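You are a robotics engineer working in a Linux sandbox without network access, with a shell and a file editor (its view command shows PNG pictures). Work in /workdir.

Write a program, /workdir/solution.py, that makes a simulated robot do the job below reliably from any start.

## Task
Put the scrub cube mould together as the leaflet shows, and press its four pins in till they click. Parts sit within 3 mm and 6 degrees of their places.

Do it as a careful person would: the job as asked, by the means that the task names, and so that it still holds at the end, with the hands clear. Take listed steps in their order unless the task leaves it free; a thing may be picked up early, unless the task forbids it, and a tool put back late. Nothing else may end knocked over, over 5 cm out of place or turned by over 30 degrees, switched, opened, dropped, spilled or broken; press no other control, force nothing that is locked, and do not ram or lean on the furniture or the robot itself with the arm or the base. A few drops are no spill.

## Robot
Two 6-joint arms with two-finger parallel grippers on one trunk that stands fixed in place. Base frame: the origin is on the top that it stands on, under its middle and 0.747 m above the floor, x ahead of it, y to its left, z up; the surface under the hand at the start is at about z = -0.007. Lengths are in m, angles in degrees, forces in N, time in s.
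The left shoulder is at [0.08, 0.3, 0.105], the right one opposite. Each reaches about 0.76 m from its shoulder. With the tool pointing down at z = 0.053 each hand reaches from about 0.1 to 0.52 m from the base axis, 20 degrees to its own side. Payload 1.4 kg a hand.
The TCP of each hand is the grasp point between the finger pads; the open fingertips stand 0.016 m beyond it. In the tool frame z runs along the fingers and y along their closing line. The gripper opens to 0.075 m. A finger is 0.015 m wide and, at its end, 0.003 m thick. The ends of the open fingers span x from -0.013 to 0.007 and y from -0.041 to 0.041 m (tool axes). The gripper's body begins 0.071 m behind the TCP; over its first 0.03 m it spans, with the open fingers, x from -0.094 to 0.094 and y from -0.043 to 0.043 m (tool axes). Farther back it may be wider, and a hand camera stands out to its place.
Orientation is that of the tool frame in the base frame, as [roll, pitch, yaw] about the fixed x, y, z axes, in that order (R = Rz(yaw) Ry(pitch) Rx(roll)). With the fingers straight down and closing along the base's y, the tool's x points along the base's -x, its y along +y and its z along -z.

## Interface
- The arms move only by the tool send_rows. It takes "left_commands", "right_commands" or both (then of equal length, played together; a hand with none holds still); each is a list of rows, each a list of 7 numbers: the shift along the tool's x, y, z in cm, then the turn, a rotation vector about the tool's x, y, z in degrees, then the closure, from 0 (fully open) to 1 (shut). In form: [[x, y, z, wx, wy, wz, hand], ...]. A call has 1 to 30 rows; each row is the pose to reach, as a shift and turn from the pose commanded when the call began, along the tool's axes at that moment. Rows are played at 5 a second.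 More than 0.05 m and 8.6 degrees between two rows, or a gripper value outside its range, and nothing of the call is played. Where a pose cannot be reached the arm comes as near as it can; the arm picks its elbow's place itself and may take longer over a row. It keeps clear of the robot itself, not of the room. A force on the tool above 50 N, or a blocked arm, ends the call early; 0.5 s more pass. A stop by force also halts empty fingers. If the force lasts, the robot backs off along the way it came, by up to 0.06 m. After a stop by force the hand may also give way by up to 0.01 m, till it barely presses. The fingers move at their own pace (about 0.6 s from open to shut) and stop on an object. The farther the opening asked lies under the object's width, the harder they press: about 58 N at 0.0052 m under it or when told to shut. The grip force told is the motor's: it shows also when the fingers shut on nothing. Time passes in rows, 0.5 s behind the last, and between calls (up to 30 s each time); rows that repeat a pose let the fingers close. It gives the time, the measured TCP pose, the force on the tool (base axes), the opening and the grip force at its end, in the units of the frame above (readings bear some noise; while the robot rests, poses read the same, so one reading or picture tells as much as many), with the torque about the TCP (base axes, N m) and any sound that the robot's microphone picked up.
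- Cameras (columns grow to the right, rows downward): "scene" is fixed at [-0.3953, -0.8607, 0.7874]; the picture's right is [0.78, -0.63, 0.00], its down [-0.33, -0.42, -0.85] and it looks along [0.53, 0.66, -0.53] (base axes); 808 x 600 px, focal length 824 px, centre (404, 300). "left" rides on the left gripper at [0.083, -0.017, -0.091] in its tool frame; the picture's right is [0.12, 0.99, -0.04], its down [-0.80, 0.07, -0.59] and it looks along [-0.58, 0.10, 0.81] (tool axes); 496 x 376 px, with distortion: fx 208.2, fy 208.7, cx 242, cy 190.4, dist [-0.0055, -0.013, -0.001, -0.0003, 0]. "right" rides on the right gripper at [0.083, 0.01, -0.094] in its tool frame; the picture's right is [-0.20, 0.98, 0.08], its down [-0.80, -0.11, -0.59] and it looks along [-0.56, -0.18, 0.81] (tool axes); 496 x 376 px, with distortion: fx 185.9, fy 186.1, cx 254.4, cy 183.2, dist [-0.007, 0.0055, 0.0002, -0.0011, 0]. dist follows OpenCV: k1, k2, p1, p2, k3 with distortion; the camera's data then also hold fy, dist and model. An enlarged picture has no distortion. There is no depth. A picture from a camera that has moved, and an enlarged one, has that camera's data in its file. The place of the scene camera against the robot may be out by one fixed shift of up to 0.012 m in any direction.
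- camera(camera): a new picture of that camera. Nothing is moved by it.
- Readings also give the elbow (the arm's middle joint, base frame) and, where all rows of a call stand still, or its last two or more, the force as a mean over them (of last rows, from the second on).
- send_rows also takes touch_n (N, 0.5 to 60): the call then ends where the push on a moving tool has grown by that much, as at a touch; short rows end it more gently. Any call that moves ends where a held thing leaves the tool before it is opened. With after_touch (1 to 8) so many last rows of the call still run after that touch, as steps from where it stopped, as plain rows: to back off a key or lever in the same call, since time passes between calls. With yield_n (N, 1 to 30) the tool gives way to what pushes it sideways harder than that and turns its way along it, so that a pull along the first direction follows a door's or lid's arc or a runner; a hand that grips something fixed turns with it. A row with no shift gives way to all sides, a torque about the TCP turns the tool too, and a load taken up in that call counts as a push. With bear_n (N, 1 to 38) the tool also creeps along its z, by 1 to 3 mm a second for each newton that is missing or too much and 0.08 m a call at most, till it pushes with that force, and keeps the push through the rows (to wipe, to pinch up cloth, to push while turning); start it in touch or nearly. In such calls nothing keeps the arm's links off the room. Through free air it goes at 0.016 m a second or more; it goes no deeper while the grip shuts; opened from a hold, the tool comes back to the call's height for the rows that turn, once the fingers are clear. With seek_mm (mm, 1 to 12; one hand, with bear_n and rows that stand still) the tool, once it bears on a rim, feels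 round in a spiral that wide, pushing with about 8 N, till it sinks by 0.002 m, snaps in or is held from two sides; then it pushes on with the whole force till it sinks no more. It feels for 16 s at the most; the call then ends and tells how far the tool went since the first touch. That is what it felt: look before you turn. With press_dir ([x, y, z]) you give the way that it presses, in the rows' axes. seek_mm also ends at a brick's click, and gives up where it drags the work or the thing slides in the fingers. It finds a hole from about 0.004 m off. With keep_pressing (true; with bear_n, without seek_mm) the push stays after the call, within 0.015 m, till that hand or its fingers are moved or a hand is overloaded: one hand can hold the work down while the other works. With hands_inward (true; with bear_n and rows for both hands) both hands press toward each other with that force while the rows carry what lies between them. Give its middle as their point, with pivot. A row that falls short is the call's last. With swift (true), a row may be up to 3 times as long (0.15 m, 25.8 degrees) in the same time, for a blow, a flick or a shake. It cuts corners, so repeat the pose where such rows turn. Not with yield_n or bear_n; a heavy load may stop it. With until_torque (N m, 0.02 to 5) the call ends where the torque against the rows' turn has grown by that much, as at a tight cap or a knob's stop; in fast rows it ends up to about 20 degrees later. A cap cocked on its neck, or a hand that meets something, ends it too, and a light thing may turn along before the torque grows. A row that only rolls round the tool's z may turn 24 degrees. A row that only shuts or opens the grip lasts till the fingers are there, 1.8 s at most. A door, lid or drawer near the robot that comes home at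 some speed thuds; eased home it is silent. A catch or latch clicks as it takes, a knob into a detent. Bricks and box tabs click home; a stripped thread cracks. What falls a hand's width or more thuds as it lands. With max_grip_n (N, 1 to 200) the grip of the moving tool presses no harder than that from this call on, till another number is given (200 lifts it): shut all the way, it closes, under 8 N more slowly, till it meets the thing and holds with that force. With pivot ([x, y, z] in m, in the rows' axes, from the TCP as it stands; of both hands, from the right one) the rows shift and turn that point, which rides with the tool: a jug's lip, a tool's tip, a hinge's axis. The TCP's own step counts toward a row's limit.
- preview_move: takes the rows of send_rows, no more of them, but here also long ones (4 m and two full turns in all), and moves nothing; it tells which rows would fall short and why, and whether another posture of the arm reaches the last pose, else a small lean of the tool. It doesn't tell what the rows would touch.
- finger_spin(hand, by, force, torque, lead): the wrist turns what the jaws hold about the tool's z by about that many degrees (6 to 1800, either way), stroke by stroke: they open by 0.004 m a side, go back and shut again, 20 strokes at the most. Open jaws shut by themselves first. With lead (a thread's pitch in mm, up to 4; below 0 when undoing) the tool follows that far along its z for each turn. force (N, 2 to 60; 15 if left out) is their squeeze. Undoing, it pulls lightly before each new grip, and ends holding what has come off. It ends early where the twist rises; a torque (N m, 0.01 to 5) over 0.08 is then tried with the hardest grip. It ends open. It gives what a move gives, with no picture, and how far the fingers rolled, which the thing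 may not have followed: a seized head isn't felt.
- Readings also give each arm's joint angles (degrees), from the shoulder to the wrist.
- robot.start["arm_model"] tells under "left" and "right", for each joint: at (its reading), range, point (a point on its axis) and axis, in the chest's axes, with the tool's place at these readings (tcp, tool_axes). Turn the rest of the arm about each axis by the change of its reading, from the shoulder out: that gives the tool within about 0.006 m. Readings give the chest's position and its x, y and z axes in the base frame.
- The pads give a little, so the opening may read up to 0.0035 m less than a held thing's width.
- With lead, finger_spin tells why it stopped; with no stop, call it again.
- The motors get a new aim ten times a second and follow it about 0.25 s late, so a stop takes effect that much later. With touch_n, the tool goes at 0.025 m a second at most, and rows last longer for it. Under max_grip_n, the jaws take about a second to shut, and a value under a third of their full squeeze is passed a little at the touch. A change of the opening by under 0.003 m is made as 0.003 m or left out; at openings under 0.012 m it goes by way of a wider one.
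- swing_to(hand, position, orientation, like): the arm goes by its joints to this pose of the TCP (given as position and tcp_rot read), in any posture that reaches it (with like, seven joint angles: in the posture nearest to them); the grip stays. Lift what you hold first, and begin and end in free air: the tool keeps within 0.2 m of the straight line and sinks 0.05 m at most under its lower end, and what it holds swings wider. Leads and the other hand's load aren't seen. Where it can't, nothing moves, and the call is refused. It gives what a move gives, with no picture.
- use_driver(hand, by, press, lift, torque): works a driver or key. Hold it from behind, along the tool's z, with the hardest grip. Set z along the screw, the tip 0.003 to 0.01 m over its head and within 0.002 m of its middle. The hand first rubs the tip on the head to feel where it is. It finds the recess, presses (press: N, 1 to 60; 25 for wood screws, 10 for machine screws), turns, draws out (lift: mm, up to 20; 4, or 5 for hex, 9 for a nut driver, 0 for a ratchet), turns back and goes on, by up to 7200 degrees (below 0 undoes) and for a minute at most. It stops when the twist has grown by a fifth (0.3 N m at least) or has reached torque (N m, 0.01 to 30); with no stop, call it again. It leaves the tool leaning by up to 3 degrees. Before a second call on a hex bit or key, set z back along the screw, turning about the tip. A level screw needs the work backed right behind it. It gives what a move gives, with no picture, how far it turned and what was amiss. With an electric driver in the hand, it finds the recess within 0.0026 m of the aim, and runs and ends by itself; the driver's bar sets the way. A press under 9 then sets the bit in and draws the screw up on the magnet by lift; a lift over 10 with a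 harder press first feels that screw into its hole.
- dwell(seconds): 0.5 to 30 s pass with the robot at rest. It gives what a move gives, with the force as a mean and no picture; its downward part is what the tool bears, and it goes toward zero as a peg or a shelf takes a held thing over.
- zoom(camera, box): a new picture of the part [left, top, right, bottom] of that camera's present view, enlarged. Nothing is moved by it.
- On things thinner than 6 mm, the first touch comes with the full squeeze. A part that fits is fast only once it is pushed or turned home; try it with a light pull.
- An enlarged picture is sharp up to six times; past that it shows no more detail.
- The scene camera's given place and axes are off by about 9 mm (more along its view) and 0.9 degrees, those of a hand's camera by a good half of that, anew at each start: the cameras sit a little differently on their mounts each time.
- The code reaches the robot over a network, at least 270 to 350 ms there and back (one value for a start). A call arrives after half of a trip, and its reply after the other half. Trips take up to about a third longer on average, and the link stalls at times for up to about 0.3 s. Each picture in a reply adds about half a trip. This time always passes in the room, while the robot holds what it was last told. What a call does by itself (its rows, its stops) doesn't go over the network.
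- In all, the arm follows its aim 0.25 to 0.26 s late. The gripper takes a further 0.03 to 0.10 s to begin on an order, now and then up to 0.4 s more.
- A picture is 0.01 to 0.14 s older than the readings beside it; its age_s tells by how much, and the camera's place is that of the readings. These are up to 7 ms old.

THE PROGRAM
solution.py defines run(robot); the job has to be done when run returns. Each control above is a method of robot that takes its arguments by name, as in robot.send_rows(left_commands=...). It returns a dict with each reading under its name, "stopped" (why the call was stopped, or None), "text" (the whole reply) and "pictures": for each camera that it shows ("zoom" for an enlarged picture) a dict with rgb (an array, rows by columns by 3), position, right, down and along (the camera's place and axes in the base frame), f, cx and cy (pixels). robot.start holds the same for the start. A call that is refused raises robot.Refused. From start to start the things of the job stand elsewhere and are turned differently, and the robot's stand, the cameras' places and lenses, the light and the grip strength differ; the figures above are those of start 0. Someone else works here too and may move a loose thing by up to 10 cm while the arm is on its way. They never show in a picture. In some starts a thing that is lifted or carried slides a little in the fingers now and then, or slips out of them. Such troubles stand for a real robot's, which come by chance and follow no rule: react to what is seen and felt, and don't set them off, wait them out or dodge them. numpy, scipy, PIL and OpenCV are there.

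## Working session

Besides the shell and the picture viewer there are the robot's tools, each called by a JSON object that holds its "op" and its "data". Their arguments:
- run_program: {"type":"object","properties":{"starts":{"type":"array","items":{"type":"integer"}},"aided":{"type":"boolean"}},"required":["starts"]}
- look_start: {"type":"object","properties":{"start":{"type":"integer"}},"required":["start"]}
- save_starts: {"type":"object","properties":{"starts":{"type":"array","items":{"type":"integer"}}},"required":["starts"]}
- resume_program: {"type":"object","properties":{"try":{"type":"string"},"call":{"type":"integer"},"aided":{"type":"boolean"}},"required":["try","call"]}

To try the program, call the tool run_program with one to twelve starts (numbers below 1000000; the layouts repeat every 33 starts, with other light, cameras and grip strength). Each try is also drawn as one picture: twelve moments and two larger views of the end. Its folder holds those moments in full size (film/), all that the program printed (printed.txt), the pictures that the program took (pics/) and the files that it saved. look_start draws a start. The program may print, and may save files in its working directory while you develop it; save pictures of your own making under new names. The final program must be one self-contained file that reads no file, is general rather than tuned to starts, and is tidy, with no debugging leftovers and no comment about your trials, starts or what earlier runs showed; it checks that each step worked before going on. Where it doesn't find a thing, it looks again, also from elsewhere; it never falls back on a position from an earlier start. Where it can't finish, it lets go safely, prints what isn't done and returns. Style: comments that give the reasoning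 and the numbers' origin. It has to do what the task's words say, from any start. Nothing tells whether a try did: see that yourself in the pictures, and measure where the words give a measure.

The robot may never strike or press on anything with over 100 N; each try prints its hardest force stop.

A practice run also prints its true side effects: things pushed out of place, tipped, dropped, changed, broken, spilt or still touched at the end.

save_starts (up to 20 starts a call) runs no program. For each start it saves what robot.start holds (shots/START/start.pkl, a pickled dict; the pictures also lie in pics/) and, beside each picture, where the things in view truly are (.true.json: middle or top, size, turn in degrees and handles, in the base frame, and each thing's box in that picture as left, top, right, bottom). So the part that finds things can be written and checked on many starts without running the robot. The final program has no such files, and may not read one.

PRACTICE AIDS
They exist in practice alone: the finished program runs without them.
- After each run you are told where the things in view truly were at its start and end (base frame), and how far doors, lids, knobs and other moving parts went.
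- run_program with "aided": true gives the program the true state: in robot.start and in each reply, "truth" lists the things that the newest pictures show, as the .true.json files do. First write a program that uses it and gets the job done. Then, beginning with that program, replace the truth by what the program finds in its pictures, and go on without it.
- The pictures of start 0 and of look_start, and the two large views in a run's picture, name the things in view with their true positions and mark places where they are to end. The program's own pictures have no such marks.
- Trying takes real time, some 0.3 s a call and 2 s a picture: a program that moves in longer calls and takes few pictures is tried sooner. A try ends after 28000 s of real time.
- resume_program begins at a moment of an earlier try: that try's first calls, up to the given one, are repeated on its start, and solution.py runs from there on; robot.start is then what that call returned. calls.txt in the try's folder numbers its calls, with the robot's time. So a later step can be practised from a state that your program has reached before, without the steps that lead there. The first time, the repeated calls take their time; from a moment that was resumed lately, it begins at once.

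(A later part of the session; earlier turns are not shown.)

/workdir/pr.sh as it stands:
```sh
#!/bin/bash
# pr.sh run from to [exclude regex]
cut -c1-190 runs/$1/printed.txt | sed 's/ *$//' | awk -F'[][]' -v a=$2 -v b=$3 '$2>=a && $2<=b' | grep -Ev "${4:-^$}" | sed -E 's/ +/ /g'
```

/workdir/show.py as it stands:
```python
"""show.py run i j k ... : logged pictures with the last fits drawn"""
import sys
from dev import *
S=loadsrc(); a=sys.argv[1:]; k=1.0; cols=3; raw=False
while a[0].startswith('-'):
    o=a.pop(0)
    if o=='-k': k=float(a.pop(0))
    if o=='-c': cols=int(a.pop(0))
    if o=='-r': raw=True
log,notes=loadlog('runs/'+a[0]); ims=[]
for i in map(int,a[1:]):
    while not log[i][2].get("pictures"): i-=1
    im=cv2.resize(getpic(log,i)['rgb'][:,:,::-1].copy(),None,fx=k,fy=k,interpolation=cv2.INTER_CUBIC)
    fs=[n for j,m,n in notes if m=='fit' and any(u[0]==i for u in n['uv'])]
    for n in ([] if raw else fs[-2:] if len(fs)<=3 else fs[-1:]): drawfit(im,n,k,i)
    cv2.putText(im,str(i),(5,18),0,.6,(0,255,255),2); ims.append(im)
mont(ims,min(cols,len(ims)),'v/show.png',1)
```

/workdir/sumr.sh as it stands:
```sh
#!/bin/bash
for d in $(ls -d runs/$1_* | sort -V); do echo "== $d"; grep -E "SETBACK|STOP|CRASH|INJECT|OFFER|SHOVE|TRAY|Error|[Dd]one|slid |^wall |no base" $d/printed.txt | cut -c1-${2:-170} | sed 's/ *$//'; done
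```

```bash
cd /workdir; ./sumr.sh 031 150
```

```text
== runs/031_start24
Done: the mould is together and its four pins are home.
wall 1485 cpu 144 calls 606
== runs/031_start40
[157] slid [-3.5   0.61  1.17 -0.01 -5.94  0.8 ] 0.69
[163] slid [-3.4   0.81  3.45  0.01  2.25  0.79] 0.72
[172] slid [ 0.13  0.25 -5.49  0.    2.09  0.45] 0.69
[174] slid [-3.32  0.62  2.62 -0.   -4.02  0.84] 0.70
[184] slid [ 0.35  0.19 -4.48 -0.02  1.22  0.46] 0.69
[188] slid [-2.72  0.5   3.5   0.03 -1.79  0.73] 0.73
[199] slid [ 0.2   0.17 -3.36  0.04  1.83  0.47] 0.68
[229] slid [-0.51  0.08  4.4   0.03 -2.34  0.39] 0.80
[437] slid [-0.57  0.27  1.42  0.04  0.96  0.01] 0.79
Done: the mould is together and its four pins are home.
wall 1663 cpu 191 calls 639
== runs/031_start47
[494] SETBACK the fingers have met something beside the pin
[595] slid [-1.63 -0.16 -0.24 -0.02  9.06  0.31] 0.79
[662] SETBACK the pin doesn't go in
Done: the mould is together and its four pins are home.
wall 2109 cpu 166 calls 730
== runs/031_start59
[288] slid [-0.06 -0.11 -3.57  0.11 -0.95 -0.27] 0.80
Done: the mould is together and its four pins are home.
wall 1279 cpu 114 calls 556
== runs/031_start90
[6] no base
[218] slid [ 0.15 -0.13 -0.11  0.09  0.95 -0.23] 0.89
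Done: the mould is together and its four pins are home.
wall 1618 cpu 185 calls 642
== runs/031_start96
[102] slid [ 0.97 -0.19  6.42 -0.16  8.29 -0.43] 0.70
[105] slid [-0.08 -0.17 -4.05 -0.13 -6.13 -0.11] 0.71
[236] slid [10.32  0.11 -2.93 -0.15  1.16  0.15] 0.56
[644] STOP stopped in row 2 (left hand): the force on the tool passed its limit at 50 N (the readings are from after the stop); the commanded pose is
[644] SETBACK the left arm was stopped: stopped in row 2 (left hand): the force on the tool passed its limit at 50 N (the readings are from after the
Done: the mould is together and its four pins are home.
wall 1947 cpu 184 calls 657
```

```bash
cd /workdir && cat src/c_vision.py src/f_find.py
```

```text
# ---------------------------------------------------------------- pictures

def colour_strength(rgb, colour):
    """Grows with the light on a face of this colour, and is nil on other colours."""
    r, g, b = rgb[..., 0], rgb[..., 1], rgb[..., 2]
    if colour == "any":
        strength = 20 * np.sqrt(rgb + 10)
    elif colour == "white":
        strength = (r + g + b) / 3 - 0.7 * (rgb.max(-1) - rgb.min(-1))
    elif colour == "black":
        strength = 255 - rgb.max(-1)
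    elif colour == "grey":
        strength = 150 * np.minimum((b + 10) / (r + 10), 1.1)  # tells grey from wood in light and shade alike
    elif colour == "purple":
        strength = np.minimum(b - g, 4 * (r - g))
    elif colour == "green":
        strength = g - np.maximum(r, b)
    elif colour == "blue":
        strength = np.minimum(b - r, 4 * np.minimum(g - r, b - g))
    elif colour == "yellow":
        strength = np.minimum(g, 3 * r - 2 * g) - b
    else:
        strength = r - 1.3 * np.maximum(g, b)
    return np.maximum(strength, 0)


class Picture:
    def __init__(self, data, gains=(1, 1, 1)):
        self.rgb = data["rgb"].astype(np.float32) * np.float32(gains)
        self.size = np.array(self.rgb.shape[1::-1])
        self.f, self.centre = data["f"], np.array([data["cx"], data["cy"]]) - 0.5
        axes = np.c_[data["right"], data["down"], data["along"]]
        self.pose = frame(Rotation.from_matrix(axes).as_matrix(), data["position"])
        self.hidden = np.zeros(self.rgb.shape[:2], np.uint8)
        self.maps = {}
        self.index = dbg_index()

    def strength(self, colour, blur=0.6):
        if (colour, blur) not in self.maps:
            self.maps[colour, blur] = colour_strength(cv2.GaussianBlur(self.rgb, (0, 0), blur), colour)
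        return self.maps[colour, blur]

    def pixels(self, in_camera):
        return in_camera[..., :2] / np.maximum(in_camera[..., 2:], 0.005) * self.f + self.centre

    def project(self, points):
        return self.pixels(apply(inv(self.pose), points))

    def ray(self, uv):
        return unit(self.pose[:3, :3] @ np.r_[(np.asarray(uv) - self.centre) / self.f, 1.0])

    def hide(self, in_camera, margin):
        """Mark what a convex piece of the gripper covers; the fingertips are about 0.13 m from the camera."""
        hull = cv2.convexHull(np.int32(self.pixels(in_camera).round()))
        cv2.fillConvexPoly(self.hidden, hull, 1)
        cv2.polylines(self.hidden, [hull], True, 1, round(2 * margin / 0.13 * self.f) + 1)

    def shows(self, uv, margin=3):
        inside = np.all((uv > margin) & (uv < self.size - 1 - margin), -1)
        at = np.clip(uv, 0, self.size - 1).round().astype(int)
        return inside & (self.hidden[at[..., 1], at[..., 0]] == 0)


def sample(image, uv):
    flat = np.float32(uv).reshape(-1, uv.shape[-2], 2)
    values = cv2.remap(image, flat, None, cv2.INTER_LINEAR, borderMode=cv2.BORDER_REPLICATE)
    return values.reshape(uv.shape[:-1] + image.shape[2:])


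def blocked(eyes, points, boxes):
    """Which sight lines to the points, from one eye or from one each, pass through one of the boxes."""
    rays, eyes = points - eyes, np.reshape(eyes, (-1, 1, 3))
    rays = np.where(np.abs(rays) < 1e-9, 1e-9, rays)[:, None]
    a, b = (boxes[:, 0] + 0.2 * MM - eyes) / rays, (boxes[:, 1] - 0.2 * MM - eyes) / rays
    enter, leave = np.minimum(a, b).max(2), np.maximum(a, b).min(2)
    return np.any((enter < leave) & (enter < 1) & (leave > 0), 1)


class Outline:
    """The edge points of a shape that a picture should show, with the way in which its colour falls off at each."""

    def __init__(self, picture, shape, pose, others=()):
        self.picture, self.colour = picture, shape.colour
        eye = apply(inv(pose), picture.pose[:3, 3])
        sight = eye - shape.points
        front1, front2 = (shape.n1 * sight).sum(1) > 0, (shape.n2 * sight).sum(1) > 0
        # Light comes from above: of two visible faces the one that looks more upward is the brighter.
        brighter = (shape.n1 - shape.n2) @ pose[Z, :3]
        convex = (shape.into1 * shape.n2).sum(1) < 0
        crease = (shape.n1 * shape.n2).sum(1) < 0.75 if shape.name == "pin" else np.abs(brighter) > 0.5
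        use = np.where(front1 & front2, crease & (shape.colour != "grey"), (front1 | front2) & convex)
        points = apply(pose, shape.points)
        index = np.flatnonzero(use & picture.shows(picture.project(points)))
        index = index[~blocked(eye, shape.points[index], shape.boxes)]
        for other, other_pose in others:
            # Other parts are taken a little thick, as an edge right beside one can't be told from that part's own.
            boxes = other.boxes + np.array([[-MM], [MM]]) * (other.name != "base")
            index = index[~blocked(apply(inv(other_pose), picture.pose[:3, 3]), apply(inv(other_pose), points[index]), boxes)]
        self.points, points = shape.points[index], points[index]
        self.uv = picture.project(points)
        into = np.where(np.where(front1 & front2, brighter > 0, front1)[:, None], shape.into1, shape.into2)
        along, into = (picture.project(points + MM * way[index] @ pose[:3, :3].T) - self.uv for way in (shape.along, into))
        normals = unit(along[:, ::-1] * (1, -1))
        self.normals = normals * np.where((normals * into).sum(1) > 0, -1, 1)[:, None]

    def match(self, reach):
        """Look up to reach pixels across each edge for the place where the colour falls off most."""
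        self.found = np.zeros(len(self.uv), bool)
        self.target = np.zeros(len(self.uv))
        if len(self.uv) < 5:
            return self
        step = 0.5 if reach <= 6 else 1.0
        offsets = np.arange(-reach - 2 * step, reach + 2.1 * step, step)
        # A pin is glossy and its shaft grey, so once its red has been found, any change of colour marks its edges.
        glossy = self.colour == "red" and reach <= 6
        image = self.picture.strength("any", 0.9) if glossy else self.picture.strength(self.colour, 0.6 if reach <= 6 else 1.2)
        profile = sample(image, self.uv[:, None] + offsets[:, None] * self.normals[:, None])
        fall = (profile[:, :-2] - profile[:, 2:]) / (2 * step)
        fall = norm(fall) - 1 if glossy else fall
        middle, offsets = fall[:, 1:-1], offsets[2:-2]
        peaks = np.where((middle >= fall[:, :-2]) & (middle >= fall[:, 2:]), middle, 0)
        best = (peaks * np.exp(-0.7 * (offsets / reach) ** 2)).argmax(1)
        rows = np.arange(len(best))
        a, b, c = fall[rows, best], peaks[rows, best], fall[rows, best + 2]
        shift = offsets[best] + step * np.clip(0.5 * (c - a) / np.maximum(2 * b - a - c, 1e-6), -0.5, 0.5)
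        self.found = b > max(2.5, 0.12 * np.percentile(b, 85))
        self.target = (self.uv * self.normals).sum(1) + shift
        return self

    def misses(self, pose):
        """Pixels by which the matched edges are missed with the shape at this pose."""
        return ((self.picture.project(apply(pose, self.points)) * self.normals).sum(1) - self.target)[self.found]


# Pixels. Neighbouring points of an edge err alike, so each counts for less than its own scatter of 0.3 would say.
EDGE_NOISE = 1.2


def fit(pictures, members, guess, doubts, reach, others=()):
    """Lay the edges of a rigid group of shapes on those in the pictures.

    members and others are lists of (shape, pose), the members' poses in the group's frame; others only hide things.
    doubts tells how far the guess may be out along and about its own axes (mm, degrees), reach how far from the
    guess edges are looked for (mm). Gives the group's pose and the share of its edges that were found there.
    """
    # A seventh unknown is the part of a pixel by which blur and shading make every outline too wide or too narrow.
    prior = np.diag(np.r_[doubts * np.repeat([MM, DEG], 3), 0.5] ** -2.0)
    pixels = reach * MM * max(picture.f / norm(picture.pose[:3, 3] - guess[:3, 3]) for picture in pictures)
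    reaches = [*np.geomspace(max(pixels, 3), 2.5, 2 + round(2 * math.log(max(pixels, 3) / 2.5))), 2.5]
    x = np.zeros(7)
    for pixels in reaches:
        placed = [(shape, guess @ motion(x) @ offset) for shape, offset in members]
        outlines = [(Outline(picture, *placed[i], [*placed[:i], *placed[i + 1:], *others]).match(pixels), members[i][1])
                    for picture in pictures for i in range(len(members))]

        def misses(x):
            pose = guess @ motion(x)
            return np.concatenate([outline.misses(pose @ offset) for outline, offset in outlines]) + x[6]

        for _ in range(3):
            missed = misses(x)
            slopes = np.stack([(misses(x + step) - missed) / 1e-6 for step in 1e-6 * np.eye(7)])
            weighted = slopes / (1 + (2.5 * missed / pixels) ** 2) ** 2 / EDGE_NOISE ** 2
            x -= np.linalg.solve(weighted @ slopes.T + prior, weighted @ missed + prior @ x)
    keep("fit", x=x, guess=guess, doubts=doubts, reach=reach, members=[(s.name, p) for s, p in members], others=[(s.name, p) for s, p in others], uv=[(o.picture.index, np.float32(o.uv), o.found) for o, _ in outlines])
    return guess @ motion(x), np.sum(1 / (1 + (misses(x) / 1.4) ** 4)) / max(20, sum(len(outline.uv) for outline, _ in outlines))


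def best_of(fits):
    return max(fits, key=lambda result: result[1])


def best_fit(pictures, shape, guesses, doubts, reach, others=()):
    return best_of(fit(pictures, [Part(shape, np.eye(4))], guess, doubts, reach, others) for guess in guesses)


def fit_near(pictures, members, guess, doubts, reach, others=()):
    """A fit that, while poor, is begun again from places all round, for as long as that makes it better."""
    best = fit(pictures, members, guess, doubts, reach, others)
    while best[1] < 0.8:
        guesses = guess @ frame(origin=reach * MM * np.r_[np.eye(3), -np.eye(3)])
        guess, share = best_of(fit(pictures, members, near, doubts, reach, others) for near in guesses)
        if share < best[1] + 0.02:
            break
        best = guess, share
    return best


SIGHT = 0.43  # farther off than this, a divider is under two pixels thick
TABLE = ((-0.1, -0.6), (0.46, 0.8))  # the part of the table that the arms reach, short of the leaflet


def on_table(points):
    return np.all((points[..., :2] > TABLE[0]) & (points[..., :2] < TABLE[1]), -1)


def sweep(picture, image, height, pitch, yaws, respond, least, count):
    """Search a level plane of the table for a pattern, at these yaws.

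    respond gets the image laid on the plane, pitch apart and NaN where unseen, and scores each place. Gives the best
    places that score more than least and lie well apart, as (score, pose).
    """
    seen = np.where(picture.hidden > 0, np.nan, image).astype(np.float32)
    table = grid(np.arange(TABLE[0][X], TABLE[1][X], 0.02), np.arange(TABLE[0][Y], TABLE[1][Y], 0.02), [height]).T
    table = table[picture.shows(picture.project(table))]
    peaks = []
    for yaw in yaws if len(table) else ():
        corners = apply(turn(Z, -yaw), table)
        plane = turn(Z, yaw) @ frame(origin=corners.min(0) - (0.02, 0.02, 0))
        to_camera = (inv(picture.pose) @ plane)[:3, [X, Y, 3]] * (pitch, pitch, 1)
        to_pixels = np.array([[picture.f, 0, picture.centre[0]], [0, picture.f, picture.centre[1]], [0, 0, 1]]) @ to_camera
        size = ((np.ptp(corners[:, :2], axis=0) + 0.04) / pitch).astype(int)
        scores = respond(cv2.warpPerspective(seen, to_pixels, size, flags=cv2.INTER_LINEAR | cv2.WARP_INVERSE_MAP,
                                             borderValue=math.nan))
        rows, columns = np.nonzero((scores == cv2.dilate(scores, np.ones((9, 25)))) & (scores > least))
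        places = apply(plane, np.c_[columns, rows, 0 * rows] * pitch)
        peaks += zip(scores[rows, columns][on_table(places)], places[on_table(places)], itertools.repeat(yaw))
    best = []
    for score, place, yaw in sorted(peaks, key=lambda peak: -peak[0]):
        if len(best) < count and all(np.any(np.abs(apply(inv(pose), place)[:2]) > (0.11, 0.008)) for _, pose in best):
            best.append((score, shift(*place) @ turn(Z, yaw)))
    return best


# ---------------------------------------------------------------- finding things

def base_guesses(picture, shape, height):
    """Poses at which the picture shows something like the base: a white square with four dark grooves."""
    pitch = 4 * MM
    white = picture.strength("white", 1.0)
    white = np.clip(white / np.percentile(white, 97), 0.5, 1)

    def respond(flat):
        flat, scores = np.nan_to_num(flat, nan=0.75), []
        for size in (0.9, 1.0, 1.1):
            x, y = np.abs(np.meshgrid(*[np.arange(-35, 36) * pitch / shape.unit / size] * 2))
            beyond = np.maximum(x - BASE_HALF[0], y - BASE_HALF[1])
            grooves = (x < GROOVE_HALF_LENGTH) & np.any([np.abs(y - middle) < 5 for middle, _ in GROOVES], 0)
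            top, border = (beyond < 0) & ~grooves, (beyond > 0) & (beyond < 14)
            pattern = 2 * top / top.sum() - border / border.sum() - grooves / grooves.sum()
            scores.append(cv2.filter2D(flat, -1, pattern.astype(np.float32), borderType=cv2.BORDER_REPLICATE))
        return np.max(scores, 0)

    return [pose for _, pose in sweep(picture, white, height, pitch, np.arange(-180, 0, 4) * DEG, respond, 0.1, 3)]


def find_base(picture, shape, height):
    """The pose of the bare base, wherever the picture shows it, or None."""
    for guess in base_guesses(picture, shape, height):
        pose, share = fit([picture], [(shape, np.eye(4))], guess, (10, 10, 30, 4, 4, 4), 14)
        pose, share = fit([picture], [(shape, np.eye(4))], pose, (10, 10, 30, 4, 4, 4), 7)
        if share > 0.82:
            return pose
    return None


def find_fingertips(arm, pictures):
    """Where the point between the open fingertips lies in the hand's camera."""
    # The fingers stay dark while what lies behind them changes from picture to picture.
    picture = copy.copy(pictures[0])
    picture.rgb, picture.maps = np.max([other.rgb for other in pictures], 0), {}
    picture.pose, picture.hidden = arm.told_mount, 0 * picture.hidden
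    guesses = shift(*grid(*[(-0.01, 0, 0.01)] * 3))
    pose, share = best_fit([picture], fingertips_shape(arm.width), guesses, (6, 6, 6, 0.01, 0.01, 0.01), 10)
    dbg("tips", pose[:3, 3] / MM, share)
    return apply(inv(arm.told_mount) @ pose, TIPS) if share > 0.75 else None


def calibrate(arm, sightings, tips, base):
    """Fit the arm's joint and camera errors, the base's pose and the kit's scale to sightings of the base.

    A sighting is a read posture and the pose that a base of scale 1 has in the camera; base is a first guess.
    Gives the base, the scale and the worst miss in standard deviations.
    """
    postures, seen = (np.array(values) for values in zip(*sightings))
    postures = postures + [arm.sag(posture) for posture in postures]
    # How far each may be out: the base's x, y, z and yaw, the scale, the joints' zeros, the camera's seat.
    spreads = np.r_[0.05, 0.05, 0.01, 10 * DEG, 0.05, [0.8 * DEG] * 3, [2.5 * DEG] * 3, [5 * MM] * 3, [0.35 * DEG] * 3]

    def misses(x):
        x = x * spreads
        cameras = arm.pose_at(postures + x[5:11]) @ arm.told_mount @ motion(x[11:])
        found = cameras @ frame(seen[:, :3, :3], seen[:, :3, 3] * (1 + x[4]))
        base_misses = twist(inv(nudged(base, np.r_[x[:3], 0, 0, x[3]])) @ found) / np.repeat([0.8 * MM, 0.2 * DEG], 3)
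        tip_misses = (apply(arm.told_mount @ motion(x[11:]), tips) - TIPS) / (0.3 * MM)
        return np.r_[base_misses.ravel(), tip_misses]

    x = least_squares(lambda x: np.r_[misses(x), x], np.zeros(len(spreads)), loss="soft_l1", f_scale=2.0).x
    worst, x = np.abs(misses(x)).max(), x * spreads
    arm.joint_errors, arm.mount_error = x[5:11], motion(x[11:])
    return nudged(base, np.r_[x[:3], 0, 0, x[3]]), 1 + x[4], worst


def find_bars(picture, shape, height, width):
    """Where the picture shows a bar of the plate's colour and length, at this height and of this width at most."""
    pitch = 1.25 * MM
    aside, length = round((width / 2 + 4 * MM) / pitch), round(2 * shape.half_length / pitch)

    def respond(flat):
        # What faces up catches the most light: it has more of the colour than both its sides, by much more than the
        # tenth that the table's grain makes. What is hidden counts a little for it.
        ridge = (flat - np.maximum(np.roll(flat, aside, 0), np.roll(flat, -aside, 0))) / (flat + 15)
        return cv2.blur(np.nan_to_num(np.clip((ridge - 0.1) / 0.25, -0.3, 1), nan=0.2), (length, max(3, aside // 2)))

    return sweep(picture, picture.strength(shape.colour), height, pitch, np.arange(0, 180, 2) * DEG, respond, 0.5, 5)


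def has_colour(picture, shape, pose):
    """Whether a plate at this pose shows its colour. Against the brightness, plates have 0.23 or more of it, wood 0.14 at most."""
    uv = picture.project(apply(pose, grid(np.linspace(-1, 1, 40) * shape.half_length, [0], [shape.height - 2 * MM]).T))
    coloured = sample(picture.strength(shape.colour), uv) > 0.16 * (sample(picture.rgb, uv).max(-1) + 10)
    return coloured[picture.shows(uv)].sum() > 0.4 * picture.shows(uv).sum()


def find_plates(picture, shape, floor, others, least=0.5):
    """The plates of this kind that stand on a floor at this height, as (how well they were seen, part)."""
    found = []
    for score, top in find_bars(picture, shape, floor + shape.height, shape.thickness):
        guess = top @ shift(z=-shape.height)
        if norm(top[:3, 3] - picture.pose[:3, 3]) < SIGHT and not any(same_place(guess, part.pose) for _, part in found):
            pose, share = fit_standing(picture, shape, guess, [part for part in others if not same_place(guess, part.pose)])
            dbg("  plate", shape.name, pose[:3, 3] / MM, round(yaw_of(pose) / DEG, 1), "score %.2f share %.2f" % (score, share))
            if share > least and has_colour(picture, shape, pose):
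                found.append((score + share, Part(shape, pose)))
    return found


def beyond_ends(part, margin):
    """The two points that lie this far beyond the ends of a plate's top edge."""
    return apply(part.pose, grid(np.array([-1, 1]) * (part.shape.half_length + margin), [0], [part.shape.height]).T)


STANDING_DOUBTS = (8, 4, 1.5, 0.2, 0.2, 2)


def fit_standing(picture, shape, guess, others, doubt=5 * MM):
    """Fit an upright plate. Its long edges match wherever it is slid along itself, so several places are tried."""

    def evidence(result):
        # Edge points that are found speak for a place, those missed against it; where both ends are hidden, the guess decides.
        pose, share = result
        return (share - 0.5) * len(Outline(picture, shape, pose, others).uv) - norm(gap(guess, pose)[:3]) / doubt

    guesses = guess @ shift(x=np.arange(-24, 25, 8) * MM)
    return max((best_fit([picture], shape, [near], STANDING_DOUBTS, 6, others) for near in guesses), key=evidence)


def same_place(pose, other):
    """Whether two plates at these poses would stand in each other."""
    return np.all(np.abs(apply(inv(pose), other[:3, 3])[:2]) < (0.11, 0.009))


FALLEN_DOUBTS = (10, 10, 10, 12, 8, 8)


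def centred(shape):
    """A plate in the frame of its middle, about which a fit turns it best."""
    return Part(shape, shift(z=-shape.height / 2))


def is_new(picture, shape, middle, others):
    """Whether a plate with its middle at this pose is mostly in the picture, and is none of the others."""
    known = [apply(part.pose, (0, 0, shape.height / 2)) for part in others if part.shape is shape]
    # In full view, about half of a shape's edge points show.
    shown = len(Outline(picture, shape, middle @ centred(shape).pose, others).uv) / len(shape.points)
    return shown > 0.2 and all(norm(apply(inv(middle), point) * (0.25, 1, 1)) > 0.015 for point in known)


def fallen_guesses(picture, shape, height, others):
    """Likely poses, the best first, for the middle of a plate that lies in any way at about this height."""
    along, roll = grid(np.arange(-40, 41, 16) * MM, np.arange(0, 360, 45) * DEG)
    fits = []
    for _, bar in find_bars(picture, shape, height, 1.1 * shape.height):
        for step in np.outer((-0.025, 0, 0.025), unit(bar[:3, 3] - picture.pose[:3, 3])):
            guesses = frame(origin=step) @ bar @ shift(x=along) @ turn(X, roll)
            fits += [fit([picture], [centred(shape)], guess, FALLEN_DOUBTS, 10, others) for guess in guesses]
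    return [pose for pose, share in sorted(fits, key=lambda result: -result[1]) if share > 0.5 and is_new(picture, shape, pose, others)]


def find_fallen(pictures, shape, height, others):
    """The pose of such a plate, or None. One picture can't tell a tilt toward the camera from one away; two can."""
    members, best = [centred(shape)], (None, 0.6)
    for pose in itertools.chain(*(fallen_guesses(picture, shape, height, others)[:20] for picture in pictures)):
        pose, _ = fit(pictures, members, pose, FALLEN_DOUBTS, 8, others)
        alone = [fit([picture], members, pose, FALLEN_DOUBTS, 3, others)[0] for picture in pictures]
        point, miss, shifted = crossing(pictures, [picture.project(seen[:3, 3]) for picture, seen in zip(pictures, alone)])
        pose, share = fit(shifted, members, frame(pose[:3, :3], point), FALLEN_DOUBTS, 3, others)
        if miss < 4 * MM and all(is_new(picture, shape, pose, others) for picture in pictures):
            best = best_of([best, (pose @ members[0].pose, share)])
    dbg("  fallen", shape.name, "%.2f" % best[1], *(() if best[0] is None else (best[0][:3, 3] / MM, best[0][Z, :3])))
    return best[0]


def red_mask(picture):
    # Green and blue are under 0.4 of the red on a pin, be it crimson or orange, and over 0.65 on wood; this parts them at 0.5.
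    red = cv2.GaussianBlur(picture.rgb[..., 0], (0, 0), 1.0)
    return np.uint8((picture.strength("red", 1.0) > 5 + 0.29 * red) & (picture.hidden == 0))


def red_spots(picture):
    """The middles, in pixels, of the red patches that are large enough to be heads of pins."""
    _, _, stats, middles = cv2.connectedComponentsWithStats(red_mask(picture))
    return middles[1:][stats[1:, cv2.CC_STAT_AREA] > (0.007 / 0.35 * picture.f) ** 2]


def crossing(pictures, spots):
    """The point nearest to the sight lines through these pixels, by how much they miss it, and the pictures shifted
    so that they don't: two camera places disagree by a millimetre or two, which is many pixels when enlarged."""
    across = [np.eye(3) - np.outer(picture.ray(spot), picture.ray(spot)) for picture, spot in zip(pictures, spots)]
    point = np.linalg.solve(sum(across) + 1e-9 * np.eye(3), sum(a @ picture.pose[:3, 3] for a, picture in zip(across, pictures)))
    steps = [a @ (point - picture.pose[:3, 3]) for a, picture in zip(across, pictures)]
    pictures = [copy.copy(picture) for picture in pictures]
    for picture, step in zip(pictures, steps):
        picture.pose = frame(origin=step) @ picture.pose
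    return point, norm(steps).max(), pictures


PIN_DOUBTS = (3, 3, 3, 25, 25, 0.01)


def find_pins(pictures, shape, near, table, others):
    """The poses of the pin nearest to this point and of those that touch it, in two pictures from different sides."""
    crossings = [crossing(pictures, spots) for spots in itertools.product(*map(red_spots, pictures))]
    crossings = [(norm(point[:2] - near[:2]) + 3 * miss, point, shifted) for point, miss, shifted in crossings
                 if miss < 6 * MM and 0 < point[Z] - table < 0.08]
    if not crossings:
        return []
    _, point, pictures = min(crossings, key=lambda choice: choice[0])
    # Heads that touch make one red patch, so lying pins are also tried all round its middle.
    bearing, out, yaw, tilt = np.c_[[0, 0, 0, 0], grid([0], [0], range(0, 360, 60), [45]), grid([0], [0], range(0, 180, 30), [90]),
                                    grid(range(0, 360, 45), [0.013], range(0, 180, 30), [90])]
    guesses = frame(origin=point) @ turn(Z, bearing * DEG) @ shift(x=out) @ turn(Z, yaw * DEG) @ turn(Y, tilt * DEG)
    fits = [best_fit(pictures, shape, [guess], PIN_DOUBTS, 5, others) for guess in guesses]
    masks, pins = [red_mask(picture) for picture in pictures], []
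    for pose, share in sorted(fits, key=lambda result: -result[1]):
        core = apply(pose, grid((-4, 4), (-4, 4), range(-12, 13, 4)).T * shape.unit)
        red = np.mean([sample(mask, picture.project(core)) for mask, picture in zip(masks, pictures)])
        if share > 0.2 and red > (0.8 if pins else 0.5) and all(norm(pose[:3, 3] - pin[:3, 3]) > 0.9 * shape.thickness for pin in pins):
            pose, share = settle_pin(pictures, shape, pose, table, others)
            if share > 0.5:
                pins.append(pose)
    return pins


def settle_pin(pictures, shape, pose, table, others):
    """Refine a rough fit of a pin's head, and find out at which end the shaft is."""
    alone = [best_of(best_fit([picture], shape, [pose], PIN_DOUBTS, reach, others) for reach in (4, 1.5))[0] for picture in pictures]
    point, miss, pictures = crossing(pictures, [picture.project(seen[:3, 3]) for picture, seen in zip(pictures, alone)])
    pose, _ = best_fit(pictures, shape, [frame(pose[:3, :3], point)], PIN_DOUBTS, 3, others)
    ends = [best_fit(pictures, shape, [end], PIN_DOUBTS, 2, others) for end in (pose, pose @ turn(Y, math.pi))]
    evidence = [share + 0.3 * sum(shaft_contrast(picture, shape, end) for picture in pictures) for end, share in ends]
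    if abs(pose[Z, Z]) > 0.75:
        # A steep pin stands on its tip if its head is high enough for that.
        evidence = [end[Z, Z] * (pose[Z, 3] - table - 0.026) for end, _ in ends]
    pose, share = ends[np.argmax(evidence)]
    pose[Z, 3] = max(pose[Z, 3], table + 0.4 * shape.thickness)
    dbg("  pin", pose[:3, 3] / MM, pose[:3, Z], np.array([e[1] for e in ends]), np.array(evidence), "miss %.1f" % (miss / MM))
    return unspun(pose), share


def unspun(pose):
    """A pin's pose, turned about the pin's axis till its y is level."""
    x, y, z = pose[:3, Z]
    return frame(origin=pose[:3, 3]) @ turn(Z, math.atan2(y, x)) @ turn(Y, math.atan2(math.hypot(x, y), z))


def shaft_contrast(picture, shape, pose):
    """How clearly a grey rod stands out from both its sides where this pin's shaft should be."""
    line = apply(pose, np.outer(np.linspace(-21, -32, 8), (0, 0, shape.unit)))
    aside = unit(np.cross(pose[:3, Z], line[0] - picture.pose[:3, 3])) * shape.unit
    steps = np.add.outer((0, SHAFT_RADIUS + 1.5, -SHAFT_RADIUS - 1.5), np.arange(-2, 3))
    uv = picture.project(line + steps[..., None, None] * aside)
    middle, *sides = sample(cv2.GaussianBlur(picture.rgb, (0, 0), 1.2), uv)
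    grey = np.ptp(middle, axis=-1) < 0.35 * middle.max(-1)
    # Blue is the colour in which the shaft outshines both the wood and its own shadow on the tray.
    contrast = np.min([middle[..., 2] - side[..., 2] for side in sides], 0) / (middle[..., 2] + 10)
    return np.mean(np.maximum(contrast, 0) * grey * picture.shows(uv).all(0), -1).max()
```

```bash
cd /workdir && ./pr.sh 031_start47 478 730 "steer|held|mould|push|refit|gripped|plate" | head -60; ./pr.sh 031_start40 140 215 "steer|mould|push|refit|gripped|plate" | head -50
```

```text
[482] straddle over 23 away 0.0 [-0.93 0.52 5.52] [ 0.8 -3.8 12.2]
[486] straddle over 23 away 0.0 [-1.4 0.7 5.87] [-0.6 -3.2 11.8]
[489] straddle over 23 away 0.0 [-1.54 1.31 6.21] [ 0.4 -5.5 13.7]
[494] straddle over 23 away 0.0 [-0.54 1.68 6.63] [-1.6 -4.3 13. ]
[494] SETBACK the fingers have met something beside the pin
[506] pin [223.81 565.28 16.7 ] [ 1. -0.06 -0.04] [0.92 0.59] [0.95 0.6 ] miss 0.0
[511] pin [147.65 516.85 13.3 ] [-0.97 -0.12 -0.2 ] [0.88 0.64] [0.99 0.64] miss 0.2
[511] MOVE pin left -6.3 [223.81 565.28 16.7 ] lean 62 w 19 [0. 0.] [87.68 92.93 37.43] [ 0.5 0.17 -0.85]
[517] straddle over 23 away 0.0 [-0.56 -0.7 5.32] [-0.2 -1. 3.4]
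[522] DELIVER -2.7 -inf
[538] at [0.54 0.44 4.59] [-2.5 1.5 5.3]
[539] deeper [-1.36 -0.66 -3.29] [ 0.7 -2. 9.5]
[561] rises pin [-9.25] 0.95
[561] MOVE pin left -3.6 [147.65 516.85 13.3 ] lean 66 w 19 [0. 0.] [ 87.68 -92.93 37.43] [ 0.58 -0. -0.82]
[568] straddle over 23 away 0.0 [-0.59 1.1 0.24] [-0.4 -1.6 4.1]
[572] DELIVER -0.0 -inf
[592] at [ 5.04 -1.57 11.63] [-1.4 7. 7.5]
[595] slid [-1.63 -0.16 -0.24 -0.02 9.06 0.31] 0.79
[601] at [ 1.73 -2.74 10.46] [-4.5 10.5 22.1]
[616] at [ 1.62 -2.09 9.36] [-4.1 11.1 21.9]
[634] at [ 1.37 -2.42 9.92] [-4.3 8.9 21.5]
[646] at [ 1.69 -1.58 8.26] [-5.7 12.6 25.8]
[661] at [-3.22 -5.87 12.52] [-1.3 5.9 17.1]
[662] SETBACK the pin doesn't go in
[670] DELIVER -inf -11.0
[670] LAY [346.7 661.16 7.01] [-0.89 0.46 0. ]
[675] laid [-0.4 0.6 3.74] [-0.2 3.1 3.8]
[684] pin [348.85 661.04 7.21] [-0.89 0.46 0.01] [0.89 0.61] [1. 0.61] miss 0.1
[684] MOVE pin left -6.2 [348.85 661.04 7.21] lean 54 w 19 [0. 0.] [ 87.68 -92.93 37.43] [ 0.58 -0. -0.82]
[689] straddle over 23 away 0.0 [ 0.31 -0.75 2.29] [0.9 1.9 1.5]
[692] DELIVER -2.7 -inf
[703] at [-0. 0.11 2.08] [-2.8 -0.8 8. ]
[704] deeper [-1.68 -0.39 -3.4 ] [-0.4 1.5 10. ]
[727] rises pin [-9.46] 0.83
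[140] rises side wall [-0.58 -0.14] 0.82
[140] MOVE long divider left -0.1 [242.31 433.87 3. ] lean 0 w 4 [0. 0.] [ 0. -19.26 -9.58] [-0. 0. -1.]
[146] straddle over 29 away 0.0 [ 0.1 0.61 -1.12] [-0.3 -0.4 3.5]
[150] held [ 0.6 0.3 -0.5 0.04 -0.16 0.36] 0.86
[150] DELIVER -0.0 -inf
[153] held [ 0.02 0.18 -0.08 0.09 0.17 0.33] 0.88
[155] held [-0. 0.28 -0.19 0.01 -0.08 0.31] 0.73
[157] held [ 0.06 0.24 -0.23 0.06 -0.03 0.33] 0.65
[157] slid [-3.5 0.61 1.17 -0.01 -5.94 0.8 ] 0.69
[159] held [ 2.53 0.28 -3.93 -0.02 1.12 0.61] 0.63
[161] held [ 0.07 0.26 -3.93 0.02 1.3 0.58] 0.64
[163] held [ 0.12 0.23 -4.23 0.01 1.13 0.59] 0.61
[163] slid [-3.4 0.81 3.45 0.01 2.25 0.79] 0.72
[166] held [ 3.45 0.4 -5.22 0.01 1.38 0.58] 0.87
[166] at [-3.88 -0.26 7.76 -3.81 0.35 3.24] [ 0.4 -1.2 5.5]
[168] held [ 3.63 0.33 -5.04 0.06 1.68 0.57] 0.65
[170] held [ 0.04 0.32 -5.14 0.05 1.69 0.48] 0.63
[172] held [-0.1 0.35 -4.61 0.04 1.63 0.52] 0.63
[172] slid [ 0.13 0.25 -5.49 0. 2.09 0.45] 0.69
[174] held [ 0.22 0.19 -0.35 0.06 0.45 0.37] 0.65
[174] slid [-3.32 0.62 2.62 -0. -4.02 0.84] 0.70
[176] held [ 2.63 0.27 -4.26 0.05 1.34 0.59] 0.65
[178] held [-0.15 0.27 -3.98 0.01 1.05 0.64] 0.65
[180] held [ 0.83 0.28 -3.56 -0. 1.54 0.57] 0.85
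[180] at [-0.95 0.32 7.32 -0.9 0.33 5.38] [-1.1 -1.6 11.6]
[182] held [ 0.64 0.29 -3.25 0.03 1.34 0.55] 0.65
[184] held [ 0.08 0.26 -3.64 0. 1.3 0.49] 0.65
[184] slid [ 0.35 0.19 -4.48 -0.02 1.22 0.46] 0.69
[186] held [0.16 0.13 0.1 0.03 0.74 0.43] 0.74
[188] held [-0.04 0.12 0.06 0.03 0.6 0.45] 0.66
[188] slid [-2.72 0.5 3.5 0.03 -1.79 0.73] 0.73
[190] held [ 1.81 0.33 -2.3 -0. 1.14 0.56] 0.61
[192] held [ 0.33 0.24 -2.71 0.01 1.45 0.53] 0.67
[195] held [ 0.22 0.28 -2.95 0.01 1.66 0.59] 0.86
[195] at [0.91 0.24 6.94 0.93 0.31 6.07] [-0.1 -1.1 10.1]
[197] held [ 0.07 0.3 -2.73 0.03 1.39 0.58] 0.67
[199] held [-0.19 0.25 -2.76 0.03 1.02 0.55] 0.63
[199] slid [ 0.2 0.17 -3.36 0.04 1.83 0.47] 0.68
[201] held [0.09 0.16 0.66 0.04 0.72 0.45] 0.69
[203] held [0.11 0.15 0.1 0.05 0.66 0.37] 0.71
[205] held [-0.02 0.16 0.3 0.05 0.6 0.41] 0.70
[207] held [-0.03 0.16 0.41 0.02 0.39 0.35] 0.87
[207] at [ 1.6 0.04 2.7 1.56 -0.42 4.94] [ 0.5 -1.8 8. ]
[212] rises long divider [-0.4 -0.48] 0.87
[212] MOVE long divider left -0.0 [283.98 432.91 2.34] lean 0 w 4 [0. 0.] [ 0. 19.26 -9.58] [ 0. -0. -1.]
```

```bash
cd /workdir && python3 exp/h2.py 031_start47:482:l 031_start47:592:l 031_start47:601:l; ./pr.sh 031_start47 466 482 | cut -c1-150;  python3 show.py -c 2 -k 1.5 031_start40 153 157 170 180
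```

```text
031_start47:482:l force [ 0.8 -3.8 12.2] table -2.4879871639239894 joints [-107.3    3.1  144.    41.1   51.3   76.7]
  3.6 [ -8.9  -8.9 -16.4] [ 8.9  8.9 16.4] tool [-7.1 17.4  3. ]
  5.4 [-1000. -1000. -1000.] [1000.  1000.    -2.5] tool [-73.7  26.2 -50. ]
  8.4 [ -4.2  -4.2 -37.4] [ 4.2  4.2 16.4] tool [-10.5  17.2   6. ]
  19.5 [-122.5 -124.6    0. ] [ 122.5 -120.4   10.5] tool [ 5.4 16.4 15. ]
031_start47:592:l force [-1.4  7.   7.5] table -2.4879871639239894 joints [ 84.5 -35.2 160.1  13.4 151.1  45.9]
  4.9 [-300.  -55. -100.] [  55.   55. 1000.] tool [ -90.   -50.1 -166.3]
  10.7 [-79.2  -5.3   0. ] [79.2  5.3 38.1] tool [ 5.4 10.3 15. ]
  12.3 [-1000. -1000. -1000.] [1000.  1000.    -2.5] tool [  83.3  -18.6 -104.5]
  13.0 [-103.4   -5.3    0. ] [103.4   5.3  48.6] tool [ 5.4 10.3 15. ]
031_start47:601:l force [-4.5 10.5 22.1] table -2.4879871639239894 joints [ 91.6 -35.8 165.9   3.8 158.9  41.6]
  -4.4 [-1000. -1000. -1000.] [1000.  1000.    -2.5] tool [  83.3  -18.6 -104.5]
  8.9 [-300.  -55. -100.] [  55.   55. 1000.] tool [ -93.2  -46.9 -166.3]
  13.5 [-79.2  -5.3   0. ] [79.2  5.3 38.1] tool [ 5.4 10.3 15. ]
  18.5 [-103.4   -5.3    0. ] [103.4   5.3  48.6] tool [ 5.4 10.3 15. ]
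[466] push 16 [ 0.64 0. -8.5 ] [-0.1 -1. 16.3] None
[467] push 20 [ 0.97 0.77 -8.75] [ 0.8 -0.3 20.1] None
[468] push 24 [ 1.12 0.82 -9.01] [-2.3 -0.6 22.4] None
[469] push 28 [ -0.14 -0.74 -14.34] [-0.2 1.2 23. ] snap
[470] push 32 [ -0.6 0.85 -17.68] [ 2.6 -0.7 30.5] None
[471] push 36 [ -0.42 1.05 -17.5 ] [-5.2 0.9 33.3] None
[475] mould [-0.7 0.09 -1.55 0.17 0.52 0.23] 0.85
[475] rises pin [-9.32] 0.95
[475] MOVE pin left -6.3 [146. 515.73 14.68] lean 62 w 19 [0. 0.] [87.68 92.93 37.43] [ 0.63 -0. -0.77]
[478] refit [ 0.43 0.83 0.7 -0. -0.22 -0.61] 0.87
[480] refit [ 0.1 -0.25 -0.24 0.1 -0.43 -0.03] 0.92
[480] steer [-1. 0.3 1.5]
[481] steer [-0.69 -0.42 0.29]
[482] straddle over 23 away 0.0 [-0.93 0.52 5.52] [ 0.8 -3.8 12.2]
```

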